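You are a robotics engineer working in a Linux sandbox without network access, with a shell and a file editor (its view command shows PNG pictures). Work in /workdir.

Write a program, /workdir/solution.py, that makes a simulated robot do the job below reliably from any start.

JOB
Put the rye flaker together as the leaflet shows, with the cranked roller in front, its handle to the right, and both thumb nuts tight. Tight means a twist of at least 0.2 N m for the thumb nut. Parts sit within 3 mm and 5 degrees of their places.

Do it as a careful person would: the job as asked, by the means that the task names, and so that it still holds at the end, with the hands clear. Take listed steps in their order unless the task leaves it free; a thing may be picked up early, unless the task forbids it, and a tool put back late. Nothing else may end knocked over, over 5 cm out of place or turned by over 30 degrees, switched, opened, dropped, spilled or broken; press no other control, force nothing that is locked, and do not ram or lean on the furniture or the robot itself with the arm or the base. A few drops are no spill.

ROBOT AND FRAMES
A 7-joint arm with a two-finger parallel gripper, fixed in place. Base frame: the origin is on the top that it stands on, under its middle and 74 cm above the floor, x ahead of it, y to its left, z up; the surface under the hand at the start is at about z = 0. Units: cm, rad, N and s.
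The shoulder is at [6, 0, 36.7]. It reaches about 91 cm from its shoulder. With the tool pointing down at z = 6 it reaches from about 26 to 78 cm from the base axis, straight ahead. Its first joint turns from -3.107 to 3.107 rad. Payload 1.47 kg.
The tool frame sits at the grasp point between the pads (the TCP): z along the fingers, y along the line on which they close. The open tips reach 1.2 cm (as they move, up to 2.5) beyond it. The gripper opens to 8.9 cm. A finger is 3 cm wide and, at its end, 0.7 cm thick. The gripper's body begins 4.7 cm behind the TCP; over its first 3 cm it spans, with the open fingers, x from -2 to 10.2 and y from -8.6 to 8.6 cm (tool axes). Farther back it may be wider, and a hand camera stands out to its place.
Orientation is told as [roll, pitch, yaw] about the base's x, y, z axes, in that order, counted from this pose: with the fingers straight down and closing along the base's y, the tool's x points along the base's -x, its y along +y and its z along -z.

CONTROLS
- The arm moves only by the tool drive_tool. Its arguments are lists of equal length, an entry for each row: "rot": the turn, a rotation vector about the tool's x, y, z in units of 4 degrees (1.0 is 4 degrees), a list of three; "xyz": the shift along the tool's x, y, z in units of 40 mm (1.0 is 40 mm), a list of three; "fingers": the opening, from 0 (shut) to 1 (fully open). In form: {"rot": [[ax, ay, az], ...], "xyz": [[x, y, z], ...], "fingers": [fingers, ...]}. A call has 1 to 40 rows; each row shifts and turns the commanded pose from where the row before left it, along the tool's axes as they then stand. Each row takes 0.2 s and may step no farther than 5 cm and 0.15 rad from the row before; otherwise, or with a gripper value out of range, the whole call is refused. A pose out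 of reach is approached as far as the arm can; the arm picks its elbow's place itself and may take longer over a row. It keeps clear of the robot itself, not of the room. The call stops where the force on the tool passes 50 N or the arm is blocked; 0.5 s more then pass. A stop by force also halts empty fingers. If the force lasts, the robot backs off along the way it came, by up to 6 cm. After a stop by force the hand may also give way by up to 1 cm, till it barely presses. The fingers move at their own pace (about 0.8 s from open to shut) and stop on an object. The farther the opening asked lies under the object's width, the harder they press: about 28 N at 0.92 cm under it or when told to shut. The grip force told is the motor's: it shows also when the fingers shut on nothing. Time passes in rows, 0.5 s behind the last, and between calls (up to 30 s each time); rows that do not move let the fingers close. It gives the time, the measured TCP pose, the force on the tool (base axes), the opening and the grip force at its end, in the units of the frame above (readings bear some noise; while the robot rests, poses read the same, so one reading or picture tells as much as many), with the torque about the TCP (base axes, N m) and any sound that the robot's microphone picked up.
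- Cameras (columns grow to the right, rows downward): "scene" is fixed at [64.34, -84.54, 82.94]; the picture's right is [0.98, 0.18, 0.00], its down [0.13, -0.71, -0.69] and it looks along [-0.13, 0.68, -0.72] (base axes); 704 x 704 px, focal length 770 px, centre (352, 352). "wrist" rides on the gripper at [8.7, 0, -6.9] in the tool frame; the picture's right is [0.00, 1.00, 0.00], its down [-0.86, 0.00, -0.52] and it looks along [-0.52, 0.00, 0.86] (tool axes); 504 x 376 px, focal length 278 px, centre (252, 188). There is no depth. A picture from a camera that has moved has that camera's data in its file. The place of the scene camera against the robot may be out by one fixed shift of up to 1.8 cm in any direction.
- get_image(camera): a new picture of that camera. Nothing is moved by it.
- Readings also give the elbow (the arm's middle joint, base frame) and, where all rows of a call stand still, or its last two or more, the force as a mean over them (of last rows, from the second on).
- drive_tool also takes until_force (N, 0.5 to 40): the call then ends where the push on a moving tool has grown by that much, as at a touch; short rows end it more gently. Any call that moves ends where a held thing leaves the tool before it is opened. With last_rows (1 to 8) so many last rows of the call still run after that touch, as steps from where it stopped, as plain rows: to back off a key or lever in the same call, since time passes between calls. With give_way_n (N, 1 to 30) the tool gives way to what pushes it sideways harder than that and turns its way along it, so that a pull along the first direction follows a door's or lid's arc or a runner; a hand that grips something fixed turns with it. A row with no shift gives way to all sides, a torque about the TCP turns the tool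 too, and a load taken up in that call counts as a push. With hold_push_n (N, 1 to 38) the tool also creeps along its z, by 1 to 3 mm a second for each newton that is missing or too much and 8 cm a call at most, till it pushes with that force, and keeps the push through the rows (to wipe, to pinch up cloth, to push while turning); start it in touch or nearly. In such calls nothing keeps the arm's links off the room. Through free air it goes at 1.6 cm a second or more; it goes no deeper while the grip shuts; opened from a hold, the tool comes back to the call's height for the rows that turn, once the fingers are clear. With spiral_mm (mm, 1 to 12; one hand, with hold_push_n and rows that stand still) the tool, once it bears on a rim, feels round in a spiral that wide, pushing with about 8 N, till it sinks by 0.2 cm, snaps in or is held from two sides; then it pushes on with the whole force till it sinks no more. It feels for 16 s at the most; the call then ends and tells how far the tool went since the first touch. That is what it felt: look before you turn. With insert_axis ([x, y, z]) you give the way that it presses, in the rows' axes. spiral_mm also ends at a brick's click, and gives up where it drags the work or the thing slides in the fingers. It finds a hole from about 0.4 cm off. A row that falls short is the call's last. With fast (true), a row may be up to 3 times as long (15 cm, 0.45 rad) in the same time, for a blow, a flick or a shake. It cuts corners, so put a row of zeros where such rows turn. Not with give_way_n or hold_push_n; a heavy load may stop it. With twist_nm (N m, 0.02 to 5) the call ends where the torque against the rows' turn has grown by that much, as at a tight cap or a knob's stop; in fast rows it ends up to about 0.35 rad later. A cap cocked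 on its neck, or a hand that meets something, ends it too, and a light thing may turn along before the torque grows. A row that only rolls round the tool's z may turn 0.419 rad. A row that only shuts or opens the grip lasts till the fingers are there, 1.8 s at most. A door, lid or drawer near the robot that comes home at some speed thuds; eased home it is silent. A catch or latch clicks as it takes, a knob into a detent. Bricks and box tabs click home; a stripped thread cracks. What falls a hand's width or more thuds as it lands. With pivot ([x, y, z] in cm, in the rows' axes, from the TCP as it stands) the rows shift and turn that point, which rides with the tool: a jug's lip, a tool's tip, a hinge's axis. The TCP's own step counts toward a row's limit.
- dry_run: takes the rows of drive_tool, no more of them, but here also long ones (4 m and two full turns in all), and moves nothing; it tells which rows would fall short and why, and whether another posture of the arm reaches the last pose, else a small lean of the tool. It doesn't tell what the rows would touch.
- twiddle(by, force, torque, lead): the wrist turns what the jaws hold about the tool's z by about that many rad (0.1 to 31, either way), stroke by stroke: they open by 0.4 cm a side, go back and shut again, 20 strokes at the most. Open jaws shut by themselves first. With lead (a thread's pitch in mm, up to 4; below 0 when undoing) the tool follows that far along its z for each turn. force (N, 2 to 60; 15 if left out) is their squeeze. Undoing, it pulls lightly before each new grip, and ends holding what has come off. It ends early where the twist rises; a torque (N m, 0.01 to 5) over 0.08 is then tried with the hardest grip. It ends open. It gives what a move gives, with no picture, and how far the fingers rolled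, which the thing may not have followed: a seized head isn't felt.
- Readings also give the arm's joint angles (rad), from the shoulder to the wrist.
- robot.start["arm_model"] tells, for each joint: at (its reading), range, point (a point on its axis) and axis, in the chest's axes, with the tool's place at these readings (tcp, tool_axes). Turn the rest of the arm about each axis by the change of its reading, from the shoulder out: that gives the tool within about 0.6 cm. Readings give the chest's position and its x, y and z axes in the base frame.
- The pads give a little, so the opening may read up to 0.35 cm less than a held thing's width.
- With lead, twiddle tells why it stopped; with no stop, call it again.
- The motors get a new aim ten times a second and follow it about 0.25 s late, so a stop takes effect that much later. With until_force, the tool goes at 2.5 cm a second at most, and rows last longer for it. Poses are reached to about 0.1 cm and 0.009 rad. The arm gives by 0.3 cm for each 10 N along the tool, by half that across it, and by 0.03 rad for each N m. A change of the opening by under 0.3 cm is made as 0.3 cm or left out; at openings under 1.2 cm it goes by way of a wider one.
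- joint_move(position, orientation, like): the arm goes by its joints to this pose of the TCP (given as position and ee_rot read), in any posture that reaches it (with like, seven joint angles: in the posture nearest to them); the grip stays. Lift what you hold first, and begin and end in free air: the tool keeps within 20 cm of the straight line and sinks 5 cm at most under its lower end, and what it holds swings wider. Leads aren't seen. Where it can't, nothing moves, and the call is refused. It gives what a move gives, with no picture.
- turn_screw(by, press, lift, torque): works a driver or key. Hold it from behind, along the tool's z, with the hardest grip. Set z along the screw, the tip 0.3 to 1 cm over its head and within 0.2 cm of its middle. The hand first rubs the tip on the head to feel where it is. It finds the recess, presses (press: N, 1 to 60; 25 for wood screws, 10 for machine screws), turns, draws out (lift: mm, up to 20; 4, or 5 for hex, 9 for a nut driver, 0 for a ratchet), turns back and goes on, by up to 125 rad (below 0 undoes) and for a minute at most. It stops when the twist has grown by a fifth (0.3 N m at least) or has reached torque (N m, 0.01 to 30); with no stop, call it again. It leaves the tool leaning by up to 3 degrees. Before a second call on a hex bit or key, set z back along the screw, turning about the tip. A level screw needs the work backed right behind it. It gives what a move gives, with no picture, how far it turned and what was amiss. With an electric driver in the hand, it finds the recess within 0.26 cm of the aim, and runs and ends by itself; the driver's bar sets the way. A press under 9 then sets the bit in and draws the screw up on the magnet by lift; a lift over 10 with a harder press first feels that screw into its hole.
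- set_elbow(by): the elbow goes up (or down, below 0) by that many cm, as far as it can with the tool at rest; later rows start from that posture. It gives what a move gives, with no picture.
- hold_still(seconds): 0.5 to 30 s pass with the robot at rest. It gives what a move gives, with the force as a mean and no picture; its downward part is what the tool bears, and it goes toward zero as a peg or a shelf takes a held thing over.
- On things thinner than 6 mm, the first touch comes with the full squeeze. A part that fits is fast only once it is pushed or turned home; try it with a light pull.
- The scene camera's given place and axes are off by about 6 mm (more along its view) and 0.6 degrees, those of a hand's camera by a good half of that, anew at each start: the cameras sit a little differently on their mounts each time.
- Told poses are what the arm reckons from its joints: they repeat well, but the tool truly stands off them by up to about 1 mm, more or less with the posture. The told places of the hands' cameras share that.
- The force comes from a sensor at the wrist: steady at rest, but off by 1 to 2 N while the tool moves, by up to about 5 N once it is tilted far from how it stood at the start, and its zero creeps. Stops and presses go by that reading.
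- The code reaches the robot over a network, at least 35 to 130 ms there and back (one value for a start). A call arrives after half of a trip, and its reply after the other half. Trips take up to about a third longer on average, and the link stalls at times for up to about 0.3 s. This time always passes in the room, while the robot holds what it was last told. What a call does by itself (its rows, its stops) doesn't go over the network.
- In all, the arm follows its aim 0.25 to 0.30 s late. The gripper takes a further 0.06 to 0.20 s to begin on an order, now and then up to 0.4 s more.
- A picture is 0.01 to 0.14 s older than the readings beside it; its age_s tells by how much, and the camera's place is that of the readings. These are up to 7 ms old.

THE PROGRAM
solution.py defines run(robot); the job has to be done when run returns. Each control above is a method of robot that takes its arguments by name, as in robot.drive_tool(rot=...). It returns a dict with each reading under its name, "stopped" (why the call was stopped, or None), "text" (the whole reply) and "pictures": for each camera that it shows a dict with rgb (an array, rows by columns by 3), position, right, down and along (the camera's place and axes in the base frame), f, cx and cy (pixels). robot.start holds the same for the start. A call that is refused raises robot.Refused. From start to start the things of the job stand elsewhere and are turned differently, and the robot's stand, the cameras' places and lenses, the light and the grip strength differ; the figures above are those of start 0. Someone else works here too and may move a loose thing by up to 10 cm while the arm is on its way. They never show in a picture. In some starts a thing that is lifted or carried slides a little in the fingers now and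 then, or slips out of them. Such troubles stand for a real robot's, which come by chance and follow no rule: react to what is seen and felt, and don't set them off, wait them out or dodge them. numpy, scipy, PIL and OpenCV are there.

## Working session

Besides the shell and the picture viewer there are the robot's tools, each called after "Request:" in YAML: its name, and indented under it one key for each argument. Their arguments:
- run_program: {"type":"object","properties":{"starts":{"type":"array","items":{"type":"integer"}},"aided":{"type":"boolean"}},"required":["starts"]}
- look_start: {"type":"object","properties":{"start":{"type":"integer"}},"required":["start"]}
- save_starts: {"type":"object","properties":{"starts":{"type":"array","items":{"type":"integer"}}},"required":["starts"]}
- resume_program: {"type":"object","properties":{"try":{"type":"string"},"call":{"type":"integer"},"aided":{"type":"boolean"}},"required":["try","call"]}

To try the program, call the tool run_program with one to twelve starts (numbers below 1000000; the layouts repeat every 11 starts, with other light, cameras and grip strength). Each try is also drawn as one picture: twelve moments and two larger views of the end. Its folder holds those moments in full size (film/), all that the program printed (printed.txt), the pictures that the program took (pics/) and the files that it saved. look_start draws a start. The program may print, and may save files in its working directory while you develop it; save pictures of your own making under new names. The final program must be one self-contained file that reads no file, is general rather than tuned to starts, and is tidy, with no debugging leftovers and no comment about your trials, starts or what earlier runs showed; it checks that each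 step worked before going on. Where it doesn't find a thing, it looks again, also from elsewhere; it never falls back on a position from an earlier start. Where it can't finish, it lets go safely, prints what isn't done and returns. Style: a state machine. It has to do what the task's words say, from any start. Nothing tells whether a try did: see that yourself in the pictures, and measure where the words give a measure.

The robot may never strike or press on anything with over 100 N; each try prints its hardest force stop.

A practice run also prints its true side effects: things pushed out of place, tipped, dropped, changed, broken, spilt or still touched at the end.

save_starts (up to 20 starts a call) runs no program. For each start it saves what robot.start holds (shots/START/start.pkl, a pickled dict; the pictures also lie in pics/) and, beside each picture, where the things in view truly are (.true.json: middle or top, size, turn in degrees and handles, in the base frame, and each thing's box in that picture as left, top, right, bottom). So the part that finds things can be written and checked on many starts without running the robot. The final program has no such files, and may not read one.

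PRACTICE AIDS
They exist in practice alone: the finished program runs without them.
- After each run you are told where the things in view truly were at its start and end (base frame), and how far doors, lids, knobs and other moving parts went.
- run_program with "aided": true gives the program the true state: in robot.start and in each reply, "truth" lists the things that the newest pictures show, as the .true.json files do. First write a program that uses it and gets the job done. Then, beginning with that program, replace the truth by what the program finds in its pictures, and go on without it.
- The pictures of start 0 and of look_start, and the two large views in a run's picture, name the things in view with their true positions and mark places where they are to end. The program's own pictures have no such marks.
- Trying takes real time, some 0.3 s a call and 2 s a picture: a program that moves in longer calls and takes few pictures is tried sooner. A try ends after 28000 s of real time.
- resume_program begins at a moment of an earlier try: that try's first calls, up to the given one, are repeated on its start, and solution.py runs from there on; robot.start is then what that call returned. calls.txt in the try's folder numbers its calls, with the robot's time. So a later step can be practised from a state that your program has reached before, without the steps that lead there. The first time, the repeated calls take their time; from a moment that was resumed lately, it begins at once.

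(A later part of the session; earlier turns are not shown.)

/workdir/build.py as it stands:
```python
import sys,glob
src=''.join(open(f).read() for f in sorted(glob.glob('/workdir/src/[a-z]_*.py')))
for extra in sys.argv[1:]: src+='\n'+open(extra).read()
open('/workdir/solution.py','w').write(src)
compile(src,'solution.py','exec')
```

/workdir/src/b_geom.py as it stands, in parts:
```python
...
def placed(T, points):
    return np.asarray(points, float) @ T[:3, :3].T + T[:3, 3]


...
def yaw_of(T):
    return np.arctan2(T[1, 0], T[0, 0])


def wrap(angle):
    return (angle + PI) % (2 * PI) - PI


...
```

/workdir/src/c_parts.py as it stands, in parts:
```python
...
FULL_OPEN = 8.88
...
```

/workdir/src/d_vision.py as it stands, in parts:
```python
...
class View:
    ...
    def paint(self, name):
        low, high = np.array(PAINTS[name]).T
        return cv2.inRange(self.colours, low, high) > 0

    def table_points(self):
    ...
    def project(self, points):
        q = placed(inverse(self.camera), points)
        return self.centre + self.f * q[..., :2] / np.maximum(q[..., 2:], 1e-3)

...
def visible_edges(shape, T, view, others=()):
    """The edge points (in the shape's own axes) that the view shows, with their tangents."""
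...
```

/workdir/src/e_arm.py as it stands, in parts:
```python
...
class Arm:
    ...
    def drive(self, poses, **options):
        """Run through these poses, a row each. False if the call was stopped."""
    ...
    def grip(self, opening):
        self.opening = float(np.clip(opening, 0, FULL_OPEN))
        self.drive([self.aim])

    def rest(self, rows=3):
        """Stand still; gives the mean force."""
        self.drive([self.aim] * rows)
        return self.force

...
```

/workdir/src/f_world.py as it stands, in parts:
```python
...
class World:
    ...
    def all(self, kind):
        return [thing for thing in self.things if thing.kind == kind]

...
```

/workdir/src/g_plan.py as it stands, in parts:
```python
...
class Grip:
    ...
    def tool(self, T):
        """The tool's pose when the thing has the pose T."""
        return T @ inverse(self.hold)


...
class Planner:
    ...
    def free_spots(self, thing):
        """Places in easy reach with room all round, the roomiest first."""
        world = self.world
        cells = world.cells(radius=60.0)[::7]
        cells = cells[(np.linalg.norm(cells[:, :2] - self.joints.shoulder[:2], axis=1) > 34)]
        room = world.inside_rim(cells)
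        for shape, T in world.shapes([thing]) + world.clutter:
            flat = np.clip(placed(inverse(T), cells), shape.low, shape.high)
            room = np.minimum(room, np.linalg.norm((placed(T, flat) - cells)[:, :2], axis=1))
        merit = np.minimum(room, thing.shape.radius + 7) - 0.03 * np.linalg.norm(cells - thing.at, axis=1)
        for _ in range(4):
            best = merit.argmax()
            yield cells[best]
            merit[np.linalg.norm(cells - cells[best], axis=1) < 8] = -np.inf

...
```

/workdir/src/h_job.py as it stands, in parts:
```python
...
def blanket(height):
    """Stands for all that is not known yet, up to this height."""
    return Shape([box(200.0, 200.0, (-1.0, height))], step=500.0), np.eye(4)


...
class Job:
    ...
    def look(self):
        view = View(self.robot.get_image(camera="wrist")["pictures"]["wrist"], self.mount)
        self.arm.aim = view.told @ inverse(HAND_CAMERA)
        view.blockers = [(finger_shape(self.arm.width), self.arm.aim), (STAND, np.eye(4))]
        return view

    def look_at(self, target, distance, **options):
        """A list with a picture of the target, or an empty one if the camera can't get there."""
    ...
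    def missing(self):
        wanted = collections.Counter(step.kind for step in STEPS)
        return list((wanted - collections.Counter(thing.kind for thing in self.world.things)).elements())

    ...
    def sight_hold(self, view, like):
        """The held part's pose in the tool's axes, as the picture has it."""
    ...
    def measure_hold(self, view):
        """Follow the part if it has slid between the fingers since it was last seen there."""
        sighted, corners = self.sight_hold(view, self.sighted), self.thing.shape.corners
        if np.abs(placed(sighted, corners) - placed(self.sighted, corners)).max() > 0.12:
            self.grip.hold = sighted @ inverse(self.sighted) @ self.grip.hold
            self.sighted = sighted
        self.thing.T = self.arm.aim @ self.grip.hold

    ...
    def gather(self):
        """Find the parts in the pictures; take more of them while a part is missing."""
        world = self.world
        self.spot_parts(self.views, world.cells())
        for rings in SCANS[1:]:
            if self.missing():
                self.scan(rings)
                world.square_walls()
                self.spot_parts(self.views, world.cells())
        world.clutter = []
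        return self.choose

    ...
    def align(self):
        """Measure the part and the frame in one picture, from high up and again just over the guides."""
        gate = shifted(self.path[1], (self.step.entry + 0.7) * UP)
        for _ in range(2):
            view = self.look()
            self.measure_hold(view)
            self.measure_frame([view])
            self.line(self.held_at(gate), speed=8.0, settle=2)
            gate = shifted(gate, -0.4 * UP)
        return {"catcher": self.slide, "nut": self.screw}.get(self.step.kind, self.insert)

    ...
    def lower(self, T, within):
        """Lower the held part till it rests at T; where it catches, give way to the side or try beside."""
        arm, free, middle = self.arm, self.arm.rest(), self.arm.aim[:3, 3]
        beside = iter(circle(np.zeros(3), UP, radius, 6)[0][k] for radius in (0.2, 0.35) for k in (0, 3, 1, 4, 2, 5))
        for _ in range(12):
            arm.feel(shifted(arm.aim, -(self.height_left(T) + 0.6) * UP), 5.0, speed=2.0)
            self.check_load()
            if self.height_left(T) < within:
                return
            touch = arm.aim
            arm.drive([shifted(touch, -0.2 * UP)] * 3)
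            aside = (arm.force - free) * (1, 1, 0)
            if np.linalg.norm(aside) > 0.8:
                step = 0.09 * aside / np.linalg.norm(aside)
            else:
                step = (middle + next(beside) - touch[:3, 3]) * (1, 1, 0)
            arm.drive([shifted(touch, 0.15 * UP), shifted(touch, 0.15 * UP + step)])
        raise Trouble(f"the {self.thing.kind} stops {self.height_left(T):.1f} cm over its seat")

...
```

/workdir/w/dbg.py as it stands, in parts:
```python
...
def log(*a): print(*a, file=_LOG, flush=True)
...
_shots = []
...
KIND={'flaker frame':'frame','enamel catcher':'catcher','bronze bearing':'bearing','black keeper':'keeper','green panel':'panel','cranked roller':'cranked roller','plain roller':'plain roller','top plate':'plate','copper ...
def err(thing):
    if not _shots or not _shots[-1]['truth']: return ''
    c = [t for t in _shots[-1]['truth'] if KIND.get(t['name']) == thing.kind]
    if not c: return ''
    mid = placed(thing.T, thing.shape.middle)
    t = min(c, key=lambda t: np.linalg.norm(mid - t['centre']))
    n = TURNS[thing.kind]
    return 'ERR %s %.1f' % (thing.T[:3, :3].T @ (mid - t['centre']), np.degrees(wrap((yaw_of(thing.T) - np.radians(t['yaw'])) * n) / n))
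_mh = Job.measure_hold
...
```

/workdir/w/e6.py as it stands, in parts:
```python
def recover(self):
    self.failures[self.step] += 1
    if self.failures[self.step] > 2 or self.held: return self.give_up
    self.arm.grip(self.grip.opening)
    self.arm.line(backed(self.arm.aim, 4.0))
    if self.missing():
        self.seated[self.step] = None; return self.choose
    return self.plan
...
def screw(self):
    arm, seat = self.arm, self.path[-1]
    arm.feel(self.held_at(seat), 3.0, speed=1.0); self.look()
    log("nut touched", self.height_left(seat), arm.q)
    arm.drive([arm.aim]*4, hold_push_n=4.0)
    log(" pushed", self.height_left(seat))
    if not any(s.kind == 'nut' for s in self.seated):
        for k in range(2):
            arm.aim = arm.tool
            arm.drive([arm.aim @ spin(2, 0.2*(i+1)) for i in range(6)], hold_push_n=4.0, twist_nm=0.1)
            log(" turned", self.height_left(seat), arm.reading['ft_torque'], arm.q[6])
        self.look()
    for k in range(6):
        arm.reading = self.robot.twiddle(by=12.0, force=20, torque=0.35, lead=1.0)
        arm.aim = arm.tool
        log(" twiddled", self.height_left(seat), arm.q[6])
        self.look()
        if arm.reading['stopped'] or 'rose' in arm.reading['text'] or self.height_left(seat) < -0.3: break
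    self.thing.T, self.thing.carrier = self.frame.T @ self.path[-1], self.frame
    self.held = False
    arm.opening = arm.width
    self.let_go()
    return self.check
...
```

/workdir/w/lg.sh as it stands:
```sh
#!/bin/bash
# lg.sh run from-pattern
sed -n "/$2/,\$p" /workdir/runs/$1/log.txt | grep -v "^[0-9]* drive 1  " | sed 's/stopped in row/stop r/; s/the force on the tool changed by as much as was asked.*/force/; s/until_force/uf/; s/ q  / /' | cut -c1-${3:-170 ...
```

Request:
run_program:
  starts: [0,1]
  aided: true

```text
start 0: the program ran to its end; ended at 731 s after 421 calls; force stops 0; side effects: none; picture: runs/015_start0/film.png
truly, at the start (base frame, cm): flaker frame middle [47.2, -15.1, 6.9], turned -49.0 degrees; enamel catcher middle [20.9, -5.9, 1.7], turned -131.0 degrees; bronze bearing middle [38.3, -6.5, 1.5], turned 151.0 degrees; black keeper middle [36.5, 22.7, 1.3], turned -60.0 degrees; green panel middle [43.8, 0.8, 3.3], turned -43.0 degrees; bronze bearing middle [55.8, 4.8, 1.5], turned 35.0 degrees; black keeper middle [46.9, 12.9, 1.3], turned -124.0 degrees; green panel middle [47.6, 4.9, 3.3], turned -43.0 degrees; cranked roller middle [70.9, -22.4, 5.4], turned -43.0 degrees; plain roller middle [74.0, -14.8, 7.8], turned -43.0 degrees; top plate middle [61.9, -38.9, 1.1], turned 44.0 degrees; copper hopper middle [76.5, -44.4, 3.6], turned -41.0 degrees; thumb nut middle [50.2, -29.2, 0.8], turned -90.0 degrees; thumb nut middle [60.1, -24.7, 0.8], turned -52.0 degrees; cereal bowl middle [31.4, 47.0, 3.4], turned -45.0 degrees
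truly, at the end (base frame, cm): flaker frame middle [47.2, -15.1, 6.9], turned -49.0 degrees; enamel catcher middle [48.1, -14.2, 3.1], turned -49.0 degrees; bronze bearing middle [51.8, -16.9, 7.5], turned -49.0 degrees; black keeper middle [51.8, -16.9, 10.3], turned 131.0 degrees; green panel middle [45.2, -16.9, 8.8], turned -48.0 degrees; cranked roller middle [49.4, -17.2, 6.1], turned -49.0 degrees; plain roller middle [50.4, -12.2, 8.5], turned 132.0 degrees; top plate middle [48.9, -13.7, 12.7], turned -49.0 degrees; copper hopper middle [48.9, -13.6, 16.0], turned 131.0 degrees; thumb nut middle [55.7, -13.6, 13.2], turned -148.0 degrees; thumb nut middle [60.1, -24.7, 0.8], turned -52.0 degrees; panel holder middle [45.6, 2.8, 1.1], turned -42.0 degrees; roller rest middle [71.3, -17.6, 4.0], turned -43.0 degrees; leaflet middle [71.3, 7.7, 13.3], turned -45.0 degrees
trouble: the nut is not where it was
the flaker is together

start 1: the program ran to its end; ended at 489 s after 336 calls; force stops 0; side effects: gk flaker panel0 is still touched; picture: runs/015_start1/film.png
truly, at the start (base frame, cm): flaker frame middle [46.4, -15.0, 6.9], turned 87.0 degrees; enamel catcher middle [81.6, -23.9, 1.7], turned 49.0 degrees; bronze bearing middle [64.4, -5.8, 1.5], turned -8.0 degrees; black keeper middle [52.9, -37.6, 1.3], turned -85.0 degrees; green panel middle [59.4, -25.5, 3.3], turned -180.0 degrees; bronze bearing middle [74.1, -7.5, 1.5], turned 2.0 degrees; black keeper middle [49.6, -1.4, 1.3], turned 121.0 degrees; green panel middle [59.5, -31.0, 3.3], turned -180.0 degrees; cranked roller middle [19.8, -27.6, 5.4], turned 173.0 degrees; plain roller middle [21.8, -35.6, 7.8], turned 173.0 degrees; top plate middle [23.7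, -5.8, 1.1], turned -55.0 degrees; copper hopper middle [1.8, -25.0, 3.6], turned -24.0 degrees; thumb nut middle [40.6, -31.0, 0.8], turned 97.0 degrees; thumb nut middle [31.0, -17.6, 0.8], turned -21.0 degrees; roller rest middle [22.3, -31.8, 4.0], turned 173.0 degrees; panel holder middle [59.5, -28.2, 1.1], turned -180.0 degrees
truly, at the end (base frame, cm): flaker frame middle [46.4, -15.0, 6.9], turned 87.0 degrees; enamel catcher middle [45.2, -15.0, 3.1], turned 87.0 degrees; bronze bearing middle [43.9, -19.3, 7.5], turned -93.0 degrees; black keeper middle [44.4, -10.5, 10.3], turned 87.0 degrees; green panel middle [49.1, -15.3, 14.4], turned 86.0 degrees; bronze bearing middle [44.4, -10.5, 7.5], turned -94.0 degrees; black keeper middle [43.8, -19.2, 10.3], turned 87.0 degrees; green panel middle [59.5, -31.0, 3.3], turned -180.0 degrees; cranked roller middle [46.4, -12.0, 6.1], turned 87.0 degrees; plain roller middle [42.1, -14.8, 8.5], turned 87.0 degrees; top plate middle [23.7, -5.8, 1.1], turned -55.0 degrees; copper hopper middle [1.8, -25.0, 3.6], turned -24.0 degrees; thumb nut middle [40.6, -31.0, 0.8], turned 97.0 degrees; thumb nut middle [31.0, -17.6, 0.8], turned -21.0 degrees; panel holder middle [59.5, -28.2, 1.1], turned -180.0 degrees; roller rest middle [22.3, -31.8, 4.0], turned 172.0 degrees
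trouble: the panel stops 5.6 cm over its seat
not done: panel, panel, plate, nut, nut, hopper
```

```bash
cd /workdir && w/lg.sh 015_start0 "== plan nut" 260 | head -90
```

```text
== plan nut plate
    grip pitch 0 w 2.6 cost 0.00 park False at [ 50.27 -29.37  -0.01]
== reach nut nut
339 joint 0  t 478.7 [ 50.28 -29.37  15.78] F [0.5 0.1 0. ] w 4.52 0.0 q [-0.6  0.4  0.   2.  -0.   0.7 -1.2]  
340 drive 4  t 480.1 [ 50.23 -29.4    9.79] F [0.3 0.  0. ] w 4.52 0.0  
341 picture 72
    among nut 0.53 [ 50.23 -29.33  -0.01]
    measure nut False [0. 0. 0.] 0.0 ERR [ 0.06 -0.17 -0.01] 3.4
>>> trouble: the nut is not where it was
== recover nut nut
343 drive 2  t 482.0 [ 50.22 -29.34  13.75] F [ 0.3  0.2 -0.2] w 4.52 0.2  
== choose nut nut
== plan nut nut
    grip pitch 0 w 2.6 cost 0.00 park False at [ 60.13 -24.74  -0.01]
== reach nut nut
346 joint 0  t 485.4 [ 60.14 -24.78   9.79] F [ 0.  -0.2  0.1] w 4.52 0.0 q [-0.5  0.7  0.   1.7 -0.   0.7 -1.1]  
347 picture 73
    among nut 0.65 [ 50.29 -29.2   -0.01]
    measure nut True [-9.84 -4.46 -0.  ] 2.1 ERR [ 0.09 -0.01 -0.01] 6.9
== plan nut nut
    grip pitch 0 w 2.6 cost 0.00 park False at [ 50.29 -29.2   -0.01]
== reach nut nut
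350 joint 0  t 488.8 [ 50.26 -29.16  11.83] F [-0.1  0.1 -0.3] w 4.52 0.0 q [-0.6  0.5  0.   2.  -0.   0.6 -1.2]  
351 drive 2  t 489.8 [ 50.27 -29.16   9.77] F [0.8 0.  0.2] w 4.52 0.1  
352 picture 74
    among nut 0.57 [ 50.2  -29.32  -0.01]
    measure nut True [-0.06 -0.15 -0.  ] 6.1 ERR [ 0.03 -0.14 -0.01] 0.7
== take nut nut
353 drive 2  t 491.0 [ 50.22 -29.4    7.35] F [-0.1  0.6  0. ] w 4.52 0.0  
354 drive 9 {'uf': 5.0} t 493.4 [ 50.26 -29.36   2.9 ] F [ 0.5  0.4 -0.4] w 4.52 0.1  
356 drive 2  t 495.7 [ 50.25 -29.33   2.86] F [ 0.3  0.2 -0.2] w 2.6 28.0  
357 picture 75
    fit nut score 0.89 d [-0.07 -0.    0.04] r [-0.    1.44  0.  ]
    fit nut score 0.88 d [-0.11  0.    0.09] r [-0.02  1.26  0.  ]
358 drive 4  t 497.2 [ 50.25 -29.33   6.82] F [ 0.4  0.  -0.5] w 2.6 27.7  
== carry nut nut
359 drive 2  t 498.6 [ 50.27 -29.31  10.8 ] F [ 0.4  0.  -0.5] w 2.6 27.9  
360 joint 0  t 500.7 [ 55.74 -13.62  26.21] F [ 0.1  0.1 -0.8] w 2.6 28.0 q [-0.2  0.2 -0.   2.   0.   1.   0.1]  
361 drive 5  t 502.3 [ 55.7  -13.63  18.2 ] F [ 0.2  0.  -0.9] w 2.6 27.6  
== align nut nut
362 picture 76
    fit nut score 0.86 d [-0.05  0.    0.05] r [-0.01 -0.11  0.  ]
    fit nut score 0.86 d [-0.11  0.    0.1 ] r [-0.06 -0.42  0.  ]
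    hold ERR [0.01 0.01 0.03] 0.4
    fit frame score 0.89 d [-0.07 -0.03 -0.  ] r [0.01 0.01 0.01]
    frame [ 48.88 -13.65   0.05] -48.66 ERR [ 0.01 -0.02  0.05] 0.3
363 drive 3  t 503.7 [ 55.65 -13.59  17.39] F [ 0.4  0.3 -0.6] w 2.6 28.5  
364 picture 77
    fit nut score 0.84 d [-0.05 -0.    0.06] r [-0.    0.04  0.  ]
    fit nut score 0.83 d [-0.13 -0.    0.12] r [-0.   -0.32  0.  ]
    hold ERR [ 0.01 -0.06  0.03] 0.4
    fit frame score 0.88 d [ 0.01  0.   -0.  ] r [0.01 0.01 0.01]
    frame [ 48.89 -13.65   0.05] -48.66 ERR [ 0.02 -0.02  0.05] 0.3
365 drive 3  t 505.2 [ 55.68 -13.58  17.03] F [ 0.1  0.5 -0.9] w 2.6 27.6  
== screw nut nut
366 drive 9 {'uf': 3.0} t 507.4 [ 55.71 -13.58  15.89] F [-0.4  0.3  0.2] w 2.6 28.0 stop r 8: force
367 picture 78
nut touched 0.5587505106268811 [-0.23  0.38 -0.04  2.06  0.01  0.69  0.05]
368 drive 4 {'hold_push_n': 4.0} t 508.8 [ 55.71 -13.58  15.89] F [-2.5  0.8  4.2] w 2.6 27.8  
 pushed 0.5587505106268811
369 twidd 0 {'by': 12.0, 'force': 20, 'torque': 0.35, 'lead': 1.0} t 549.1 [ 55.74 -13.58  15.7 ] F [0.7 0.2 0.2] w 3.88 0.1  {'fingers rolled': 12.008, 'strokes': 5}
   TEXT fingers rolled: 12.008 | strokes: 5 [-0.05, 0.1, 0.01]
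 twiddled 0.3687505106268798 2.402
370 picture 79
371 twidd 0 {'by': 12.0, 'force': 20, 'torque': 0.35, 'lead': 1.0} t 597.9 [ 55.72 -13.6   15.47] F [0.7 0.4 0. ] w 3.88 0.1  {'fingers rolled': 12.008, 'strokes': 5}
   TEXT fingers rolled: 12.008 | strokes: 5 [-0.08, 0.09, 0.01]
 twiddled 0.13875051062688115 1.894
372 picture 80
373 twidd 0 {'by': 12.0, 'force': 20, 'torque': 0.35, 'lead': 1.0} t 646.6 [ 55.81 -13.66  15.27] F [ 0.2  0.3 -0.1] w 3.88 0.1  {'fingers rolled': 12.008, 'strokes': 5}
   TEXT fingers rolled: 12.008 | strokes: 5 [-0.08, 0.03, 0.01]
 twiddled -0.061249489373119914 1.379
374 picture 81
375 twidd 0 {'by': 12.0, 'force': 20, 'torque': 0.35, 'lead': 1.0} t 674.5 [ 55.77 -13.54  15.3 ] F [0.2 0.  0. ] w 3.88 0.0 it turns too hard, or the strokes slip, at about 0.30 N m {'fingers rolled': 2.88, 'strokes': 4}
   TEXT fingers rolled: 2.88 | strokes: 4 | stopped: it turns too hard, or the strokes slip, at about 0.30 N m [-0.02, 0.02, 0.01]
 twiddled -0.031249489373118777 1.525
376 picture 82
379 drive 7  t 678.6 [ 55.76 -13.51  22.3 ] F [ 0.3  0.4 -0.2] w 3.48 0.1  
== check nut nut
380 picture 83
    frame [ 48.89 -13.65   0.05] -48.66 ERR [ 0.02 -0.02  0.05] 0.3
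    fit nut score 0.87 d [ 0.05  0.07 -0.13] r [-0.33  0.37  0.  ]
nut: 0.15 cm and 0.5 degrees off its seat, score 0.87
== choose nut nut
== plan hopper nut
    grip pitch 38 w 0.1 cost 3.99 park True at [ 76.54 -44.57   0.02]
== reach hopper hopper
383 joint 0  t 683.7 [ 69.73 -44.64  13.7 ] F [-1.1  0.7 -0.2] w 2.08 0.1 q [-0.5  1.  -0.1  1.4 -0.1  0.1  0.2]  
384 picture 84
    among hopper 0.74 [ 76.44 -44.41   0.01]
    measure hopper True [-0.11  0.16 -0.01] 0.2 ERR [0.04 0.05 0.01] -0.0
```

```bash
cd /workdir && w/lg.sh 015_start1 "== reach panel" 130 | head -45; python3 w/show.py 015_start1 -4,-3,-2,-1
```

```text
== reach panel panel
284 joint 0  t 429.3 [ 59.61 -25.54  15.96] F [-0.1 -0.2  0.1] w 2.48 0.1 q [-0.4  0.6 -0.   1.7  0.   0.8 -0.5]  
285 drive 2  t 430.4 [ 59.59 -25.51  14.  ] F [ 0.  -0.4  0. ] w 2.48 0.0  
286 picture 62
    measure holder True [-0.15  0.02 -0.  ] 0.2 ERR [-0.02  0.06 -0.04] 0.6
    fit panel score 0.91 d [-0.09 -0.02 -0.  ] r [ 0.   -0.    0.08]
    measure panel True [-0.05  0.04 -0.  ] 0.1 ERR [-0.11 -0.02 -0.  ] 0.6
== take panel panel
287 drive 2  t 431.9 [ 59.5  -25.52  11.52] F [ 0.  -0.5  0. ] w 2.48 0.0  
288 drive 9 {'uf': 5.0} t 434.3 [ 59.54 -25.52   7.03] F [-0.1 -0.1  0. ] w 2.48 0.1  
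290 drive 2  t 436.5 [ 59.54 -25.51   7.03] F [-0.1 -0.1  0.2] w 0.39 26.0  
291 picture 63
    fit panel score 0.93 d [ 0.17  0.01 -0.02] r [-0.05  0.62  0.01]
    fit panel score 0.86 d [ 1.49 -0.02 -0.3 ] r [ 0.28  9.97 -0.11]
292 drive 4  t 438.1 [ 59.52 -25.46  11.07] F [-0.2 -0.3 -0.4] w 0.39 25.3  
== carry panel panel
294 joint 0  t 441.9 [ 49.16 -15.1   23.94] F [-0.1 -0.2 -0.2] w 0.39 25.9 q [-0.3  0.1 -0.   2.2  0.   0.8  1.3]  
295 drive 2  t 443.0 [ 49.13 -15.19  21.94] F [-0.1 -0.2 -0.3] w 0.39 25.7  
== align panel panel
296 picture 64
    fit panel score 0.97 d [-0.22  0.    0.01] r [-0.02 -0.93  0.01]
    fit panel score 0.97 d [-0.26 -0.01 -0.02] r [ 0.07 -1.34  0.04]
    hold ERR [ 0.08 -0.01  0.03] -0.3
    fit frame score 0.88 d [-0.03  0.02  0.  ] r [ 0.01  0.01 -0.12]
    frame [ 44.22 -14.93   0.07] 86.58 ERR [-0.06 -0.05  0.08] -0.4
297 drive 5  t 445.0 [ 49.22 -15.25  18.86] F [ 0.  -0.3 -0.3] w 0.39 25.9  
298 picture 65
    fit panel score 0.97 d [-0.09  0.   -0.01] r [-0.02  0.36  0.03]
    fit panel score 0.65 d [-3.55 -0.   -1.85] r [  0.02 -34.18  -0.02]
    hold ERR [ 0.24 -0.08  0.05] -0.3
    fit frame score 0.91 d [ 0.    0.02 -0.01] r [0.   0.01 0.04]
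    frame [ 44.21 -14.93   0.07] 86.62 ERR [-0.05 -0.04  0.07] -0.4
299 drive 3  t 446.6 [ 49.24 -15.38  18.48] F [-0.2  2.3  0.1] w 0.39 25.6  
== insert panel panel
300 drive 3  t 447.8 [ 49.24 -15.38  18.48] F [-0.3  2.3  0.1] w 0.39 25.7  
301 drive 17 {'uf': 5.0} t 449.1 [ 49.14 -15.36  18.09] F [-0.2  1.2  1. ] w 0.39 25.5 stop r 3: force
302 drive 3  t 450.4 [ 49.22 -15.34  18.06] F [-1.2  3.4  4.3] w 0.39 25.8  
303 drive 2  t 451.4 [ 49.09 -15.39  18.2 ] F [-0.6  1.  -0.4] w 0.39 26.0  
304 drive 16 {'uf': 5.0} t 452.6 [ 49.15 -15.3   18.03] F [-0.1  0.4  0.9] w 0.39 25.8 stop r 3: force
305 drive 3  t 453.9 [ 49.16 -15.29  18.02] F [-0.6  2.9  4.4] w 0.39 25.6  
306 drive 2  t 454.9 [ 49.02 -15.35  18.08] F [ 0.1 -0.2 -0.4] w 0.39 25.9  
307 drive 16 {'uf': 5.0} t 456.1 [ 49.15 -15.28  17.99] F [0.7 1.1 0.2] w 0.39 25.7 stop r 3: force
308 drive 3  t 457.3 [ 49.12 -15.3   18.01] F [0.4 1.6 3.3] w 0.39 25.6  
309 drive 2  t 458.4 [ 49.1  -15.29  18.08] F [ 0.   0.  -0.3] w 0.39 25.5  
310 drive 16 {'uf': 5.0} t 459.6 [ 49.17 -15.3   18.  ] F [0.5 0.7 0.5] w 0.39 25.3 stop r 3: force
```

View /workdir/w/a.png

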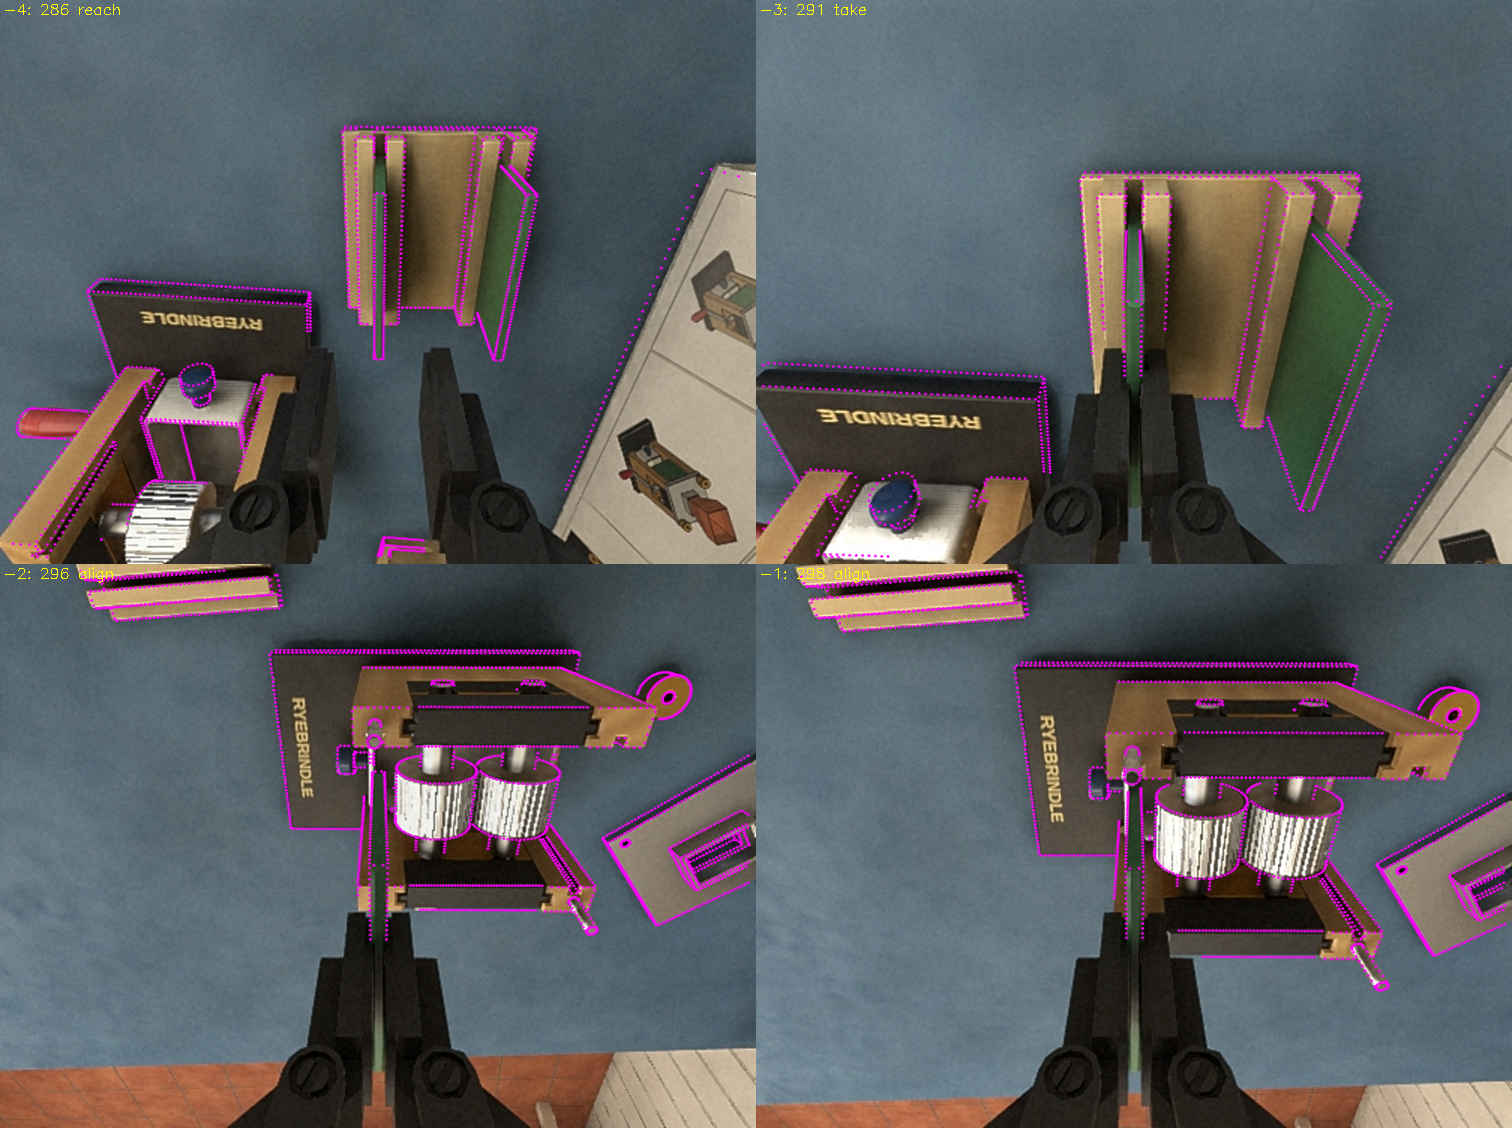

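```bash
cd /workdir && python3 w/show.py 015_start0 72,73,75,77,78,79,82,83,-1 1.1; w/lg.sh 015_start0 "== take hopper" 150 | grep -v "drive [2-7]  " | head -50
```

```text
== take hopper hopper
386 drive 10 {'uf': 5.0} t 688.1 [ 72.93 -47.29   8.17] F [-0.4  0.9 -0.5] w 2.08 0.1  
389 picture 85
    fit hopper score 0.71 d [0.13 0.   0.12] r [ 0.07  1.07 -0.13]
    fit hopper score 0.73 d [0.49 0.03 0.27] r [ 0.09  4.23 -0.3 ]
== park hopper hopper
392 joint 0  t 694.9 [ 45.99 -41.28  13.14] F [-0.4  0.9 -1. ] w 0.28 25.0 q [-0.7  0.6 -0.1  2.3  0.1 -0.4  0. ]  
393 picture 86
    fit hopper score 0.75 d [ 0.29 -0.    0.19] r [ 0.08  2.82 -0.04]
    fit hopper score 0.75 d [0.32 0.02 0.21] r [ 0.08  3.11 -0.1 ]
    hold ERR [-0.19 -0.01  0.04] -0.1
395 drive 6 {'uf': 3.0} t 697.9 [ 46.2  -41.36   8.21] F [-0.3  0.9 -0.1] w 0.28 24.7 stop r 6: force
== plan hopper hopper
    grip pitch 0 w 5.5 cost 0.00 park False at [ 49.99 -39.     0.  ]
== reach hopper hopper
401 joint 0  t 707.5 [ 50.02 -39.    13.9 ] F [ 0.3 -0.2 -0.1] w 7.56 0.0 q [-0.7  0.6 -0.   1.7  0.   0.8  1.7]  
402 picture 87
    among hopper 0.65 [ 49.92 -38.95   0.  ]
    measure hopper True [-0.07  0.05  0.  ] 0.0 ERR [-0.06  0.02  0.  ] 0.7
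== take hopper hopper
404 drive 9 {'uf': 5.0} t 711.6 [ 49.94 -38.94   6.83] F [ 0.4  0.  -0.2] w 7.56 0.0  
407 picture 88
    fit hopper score 0.60 d [ 0.05 -0.01 -0.05] r [-0.    0.67 -0.16]
    fit hopper score 0.60 d [ 0.05 -0.01 -0.05] r [-0.01  0.68 -0.31]
== carry hopper hopper
410 joint 0  t 720.0 [ 48.92 -13.63  28.18] F [ 0.2 -0.6 -0.8] w 5.6 28.1 q [-0.4 -0.   0.1  2.2 -0.   1.  -1. ]  
== align hopper hopper
412 picture 89
    fit hopper score 0.66 d [ 0.08  0.01 -0.02] r [-0.02 -0.21 -0.15]
    fit hopper score 0.65 d [ 0.06  0.02 -0.01] r [-0.08 -0.28 -0.16]
    hold ERR [ 0.04 -0.12  0.05] 0.2
    frame [ 48.89 -13.65   0.05] -48.66 ERR [ 0.02 -0.02  0.05] 0.3
414 picture 90
    fit hopper score 0.68 d [ 0.07  0.01 -0.01] r [-0.03 -0.25 -0.14]
    fit hopper score 0.68 d [ 0.06  0.02 -0.01] r [-0.08 -0.28 -0.16]
    hold ERR [0.04 0.02 0.  ] 0.2
    frame [ 48.89 -13.65   0.05] -48.66 ERR [ 0.02 -0.02  0.05] 0.3
== insert hopper hopper
417 drive 6 {'uf': 5.0} t 727.2 [ 48.93 -13.62  19.28] F [-0.2 -0.1  0.4] w 5.6 27.6 stop r 6: force
== release hopper hopper
== check hopper hopper
421 picture 91
    frame [ 48.89 -13.65   0.05] -48.66 ERR [ 0.02 -0.02  0.05] 0.3
    fit hopper score 0.62 d [ 0.03 -0.03 -0.04] r [0.36 0.35 0.17]
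hopper: 0.06 cm and 0.5 degrees off its seat, score 0.62
== choose hopper hopper
== finish None hopper
>>> the flaker is together
```

View /workdir/w/a.png

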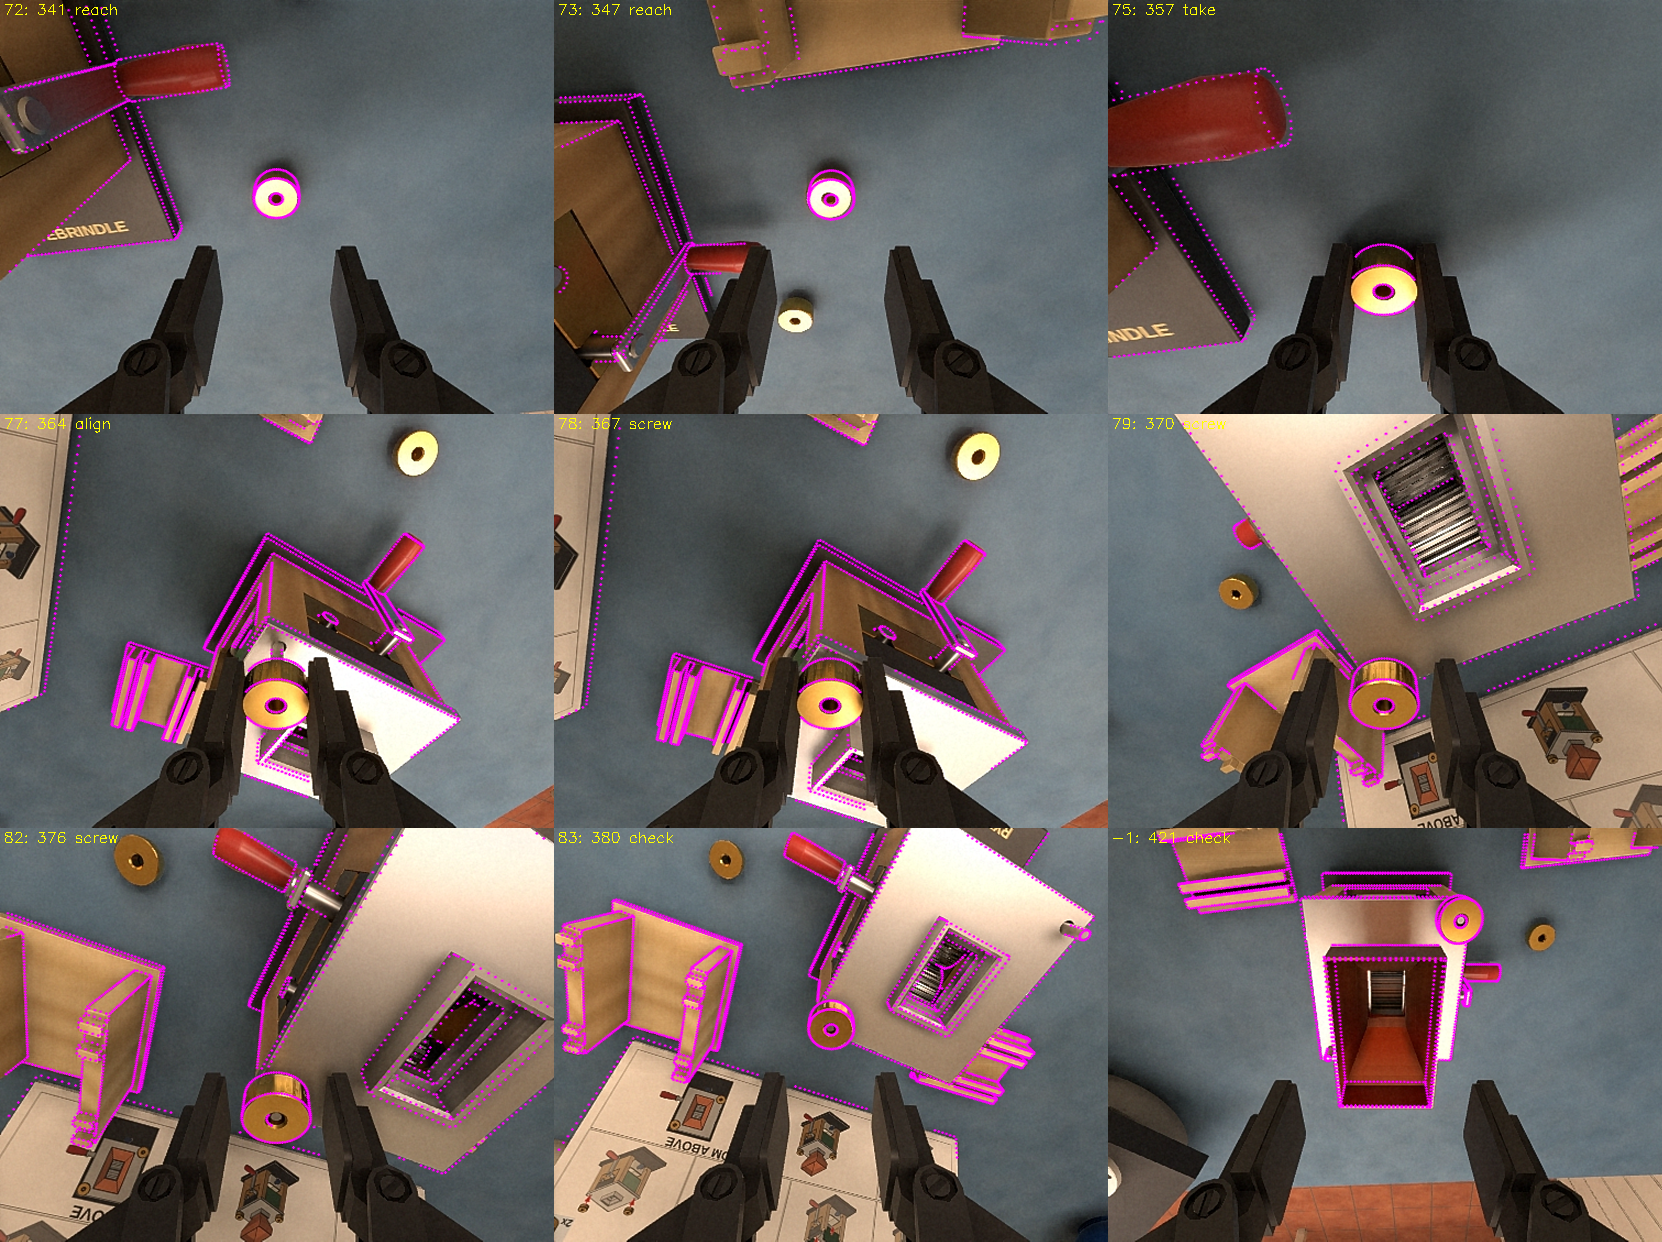

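```bash
cd /workdir && python3 - <<'E'
s=open('src/d_vision.py').read()
s=s.replace('''        return cv2.inRange(self.colours, low, high) > 0
''','''        glare = np.all(self.rgb > (240, 225, 0), axis=2) & (name in ("bronze", "pale"))
        return (cv2.inRange(self.colours, low, high) > 0) | glare
''')
open('src/d_vision.py','w').write(s)
s=open('src/h_job.py').read()
s=s.replace('''        if np.abs(placed(sighted, corners) - placed(self.sighted, corners)).max() > 0.12:
''','''        points = visible_edges(self.thing.shape, self.arm.aim @ sighted, view)[0]
        now, before = (view.project(placed(self.arm.aim @ T, points)) for T in (sighted, self.sighted))
        log("    slid px %.1f" % np.median(np.linalg.norm(now - before, axis=1)))
        if np.median(np.linalg.norm(now - before, axis=1)) > 3.0:
''').replace("sighted, corners = self.sight_hold(view, self.sighted), self.thing.shape.corners","sighted = self.sight_hold(view, self.sighted)")
s=s.replace('''        for _ in range(2):
            view = self.look()''','''        self.unloaded = self.arm.rest()
        for _ in range(2):
            view = self.look()''')
s=s.replace("arm, free, middle = self.arm, self.arm.rest(), self.arm.aim[:3, 3]","arm, free, middle = self.arm, self.unloaded, self.arm.aim[:3, 3]")
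open('src/h_job.py','w').write(s)
s=open('w/e6.py').read()
a=s.index('    arm.drive([arm.aim]*4'); b=s.index('    for k in range(6)')
s=s[:a]+s[b:]
s=s.replace("by=12.0, force=20, torque=0.35, lead=1.0","by=22.0, force=20, torque=0.35, lead=0.8").replace("range(6)","range(4)")
s=s.replace("if self.failures[self.step] > 2 or self.held: return self.give_up","""if self.held: return self.give_up
    if self.failures[self.step] > 2: return self.give_up""")
s=s.replace("""    if self.missing():
""","""    if len(self.missing()) > getattr(self, 'gone', 0):
        self.gone = len(self.missing()); self.arm.grip(FULL_OPEN); p = self.arm.tool[:3, 3] * (1, 1, 0)
        self.arm.rest(10); self.world.clutter = [blanket(12.0)]
        for turn in (0, 1.6, -1.6): self.look_at(p, 35.0, turns=(turn, 0.6 * turn))
        log('DROPPED', self.thing.kind, [t for t in _shots[-1]['truth'] + _shots[-2]['truth'] + _shots[-3]['truth'] if KIND.get(t['name']) == self.thing.kind and np.linalg.norm(t['centre'] - p) < 25][:2])
        return None
""").replace("        self.seated[self.step] = None; return self.choose","")
open('w/e6.py','w').write(s)
s=open('w/dbg.py').read()
s=s.replace("return 'ERR %s %.1f' % (thing.T[:3, :3].T @ (mid - t['centre']), np.degrees(wrap((yaw_of(thing.T) - np.radians(t['yaw'])) * n) / n))",
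"return 'ERR %s %.1f tilt %.1f/%s' % (thing.T[:3, :3].T @ (mid - t['centre']), np.degrees(wrap((yaw_of(thing.T) - np.radians(t['yaw'])) * n) / n), np.degrees(np.arccos(min(1, thing.T[2, 2]))), t['tilt'])")
open('w/dbg.py','w').write(s)
E
python3 build.py w/dbg.py w/e6.py
```

```text
(no output)
```

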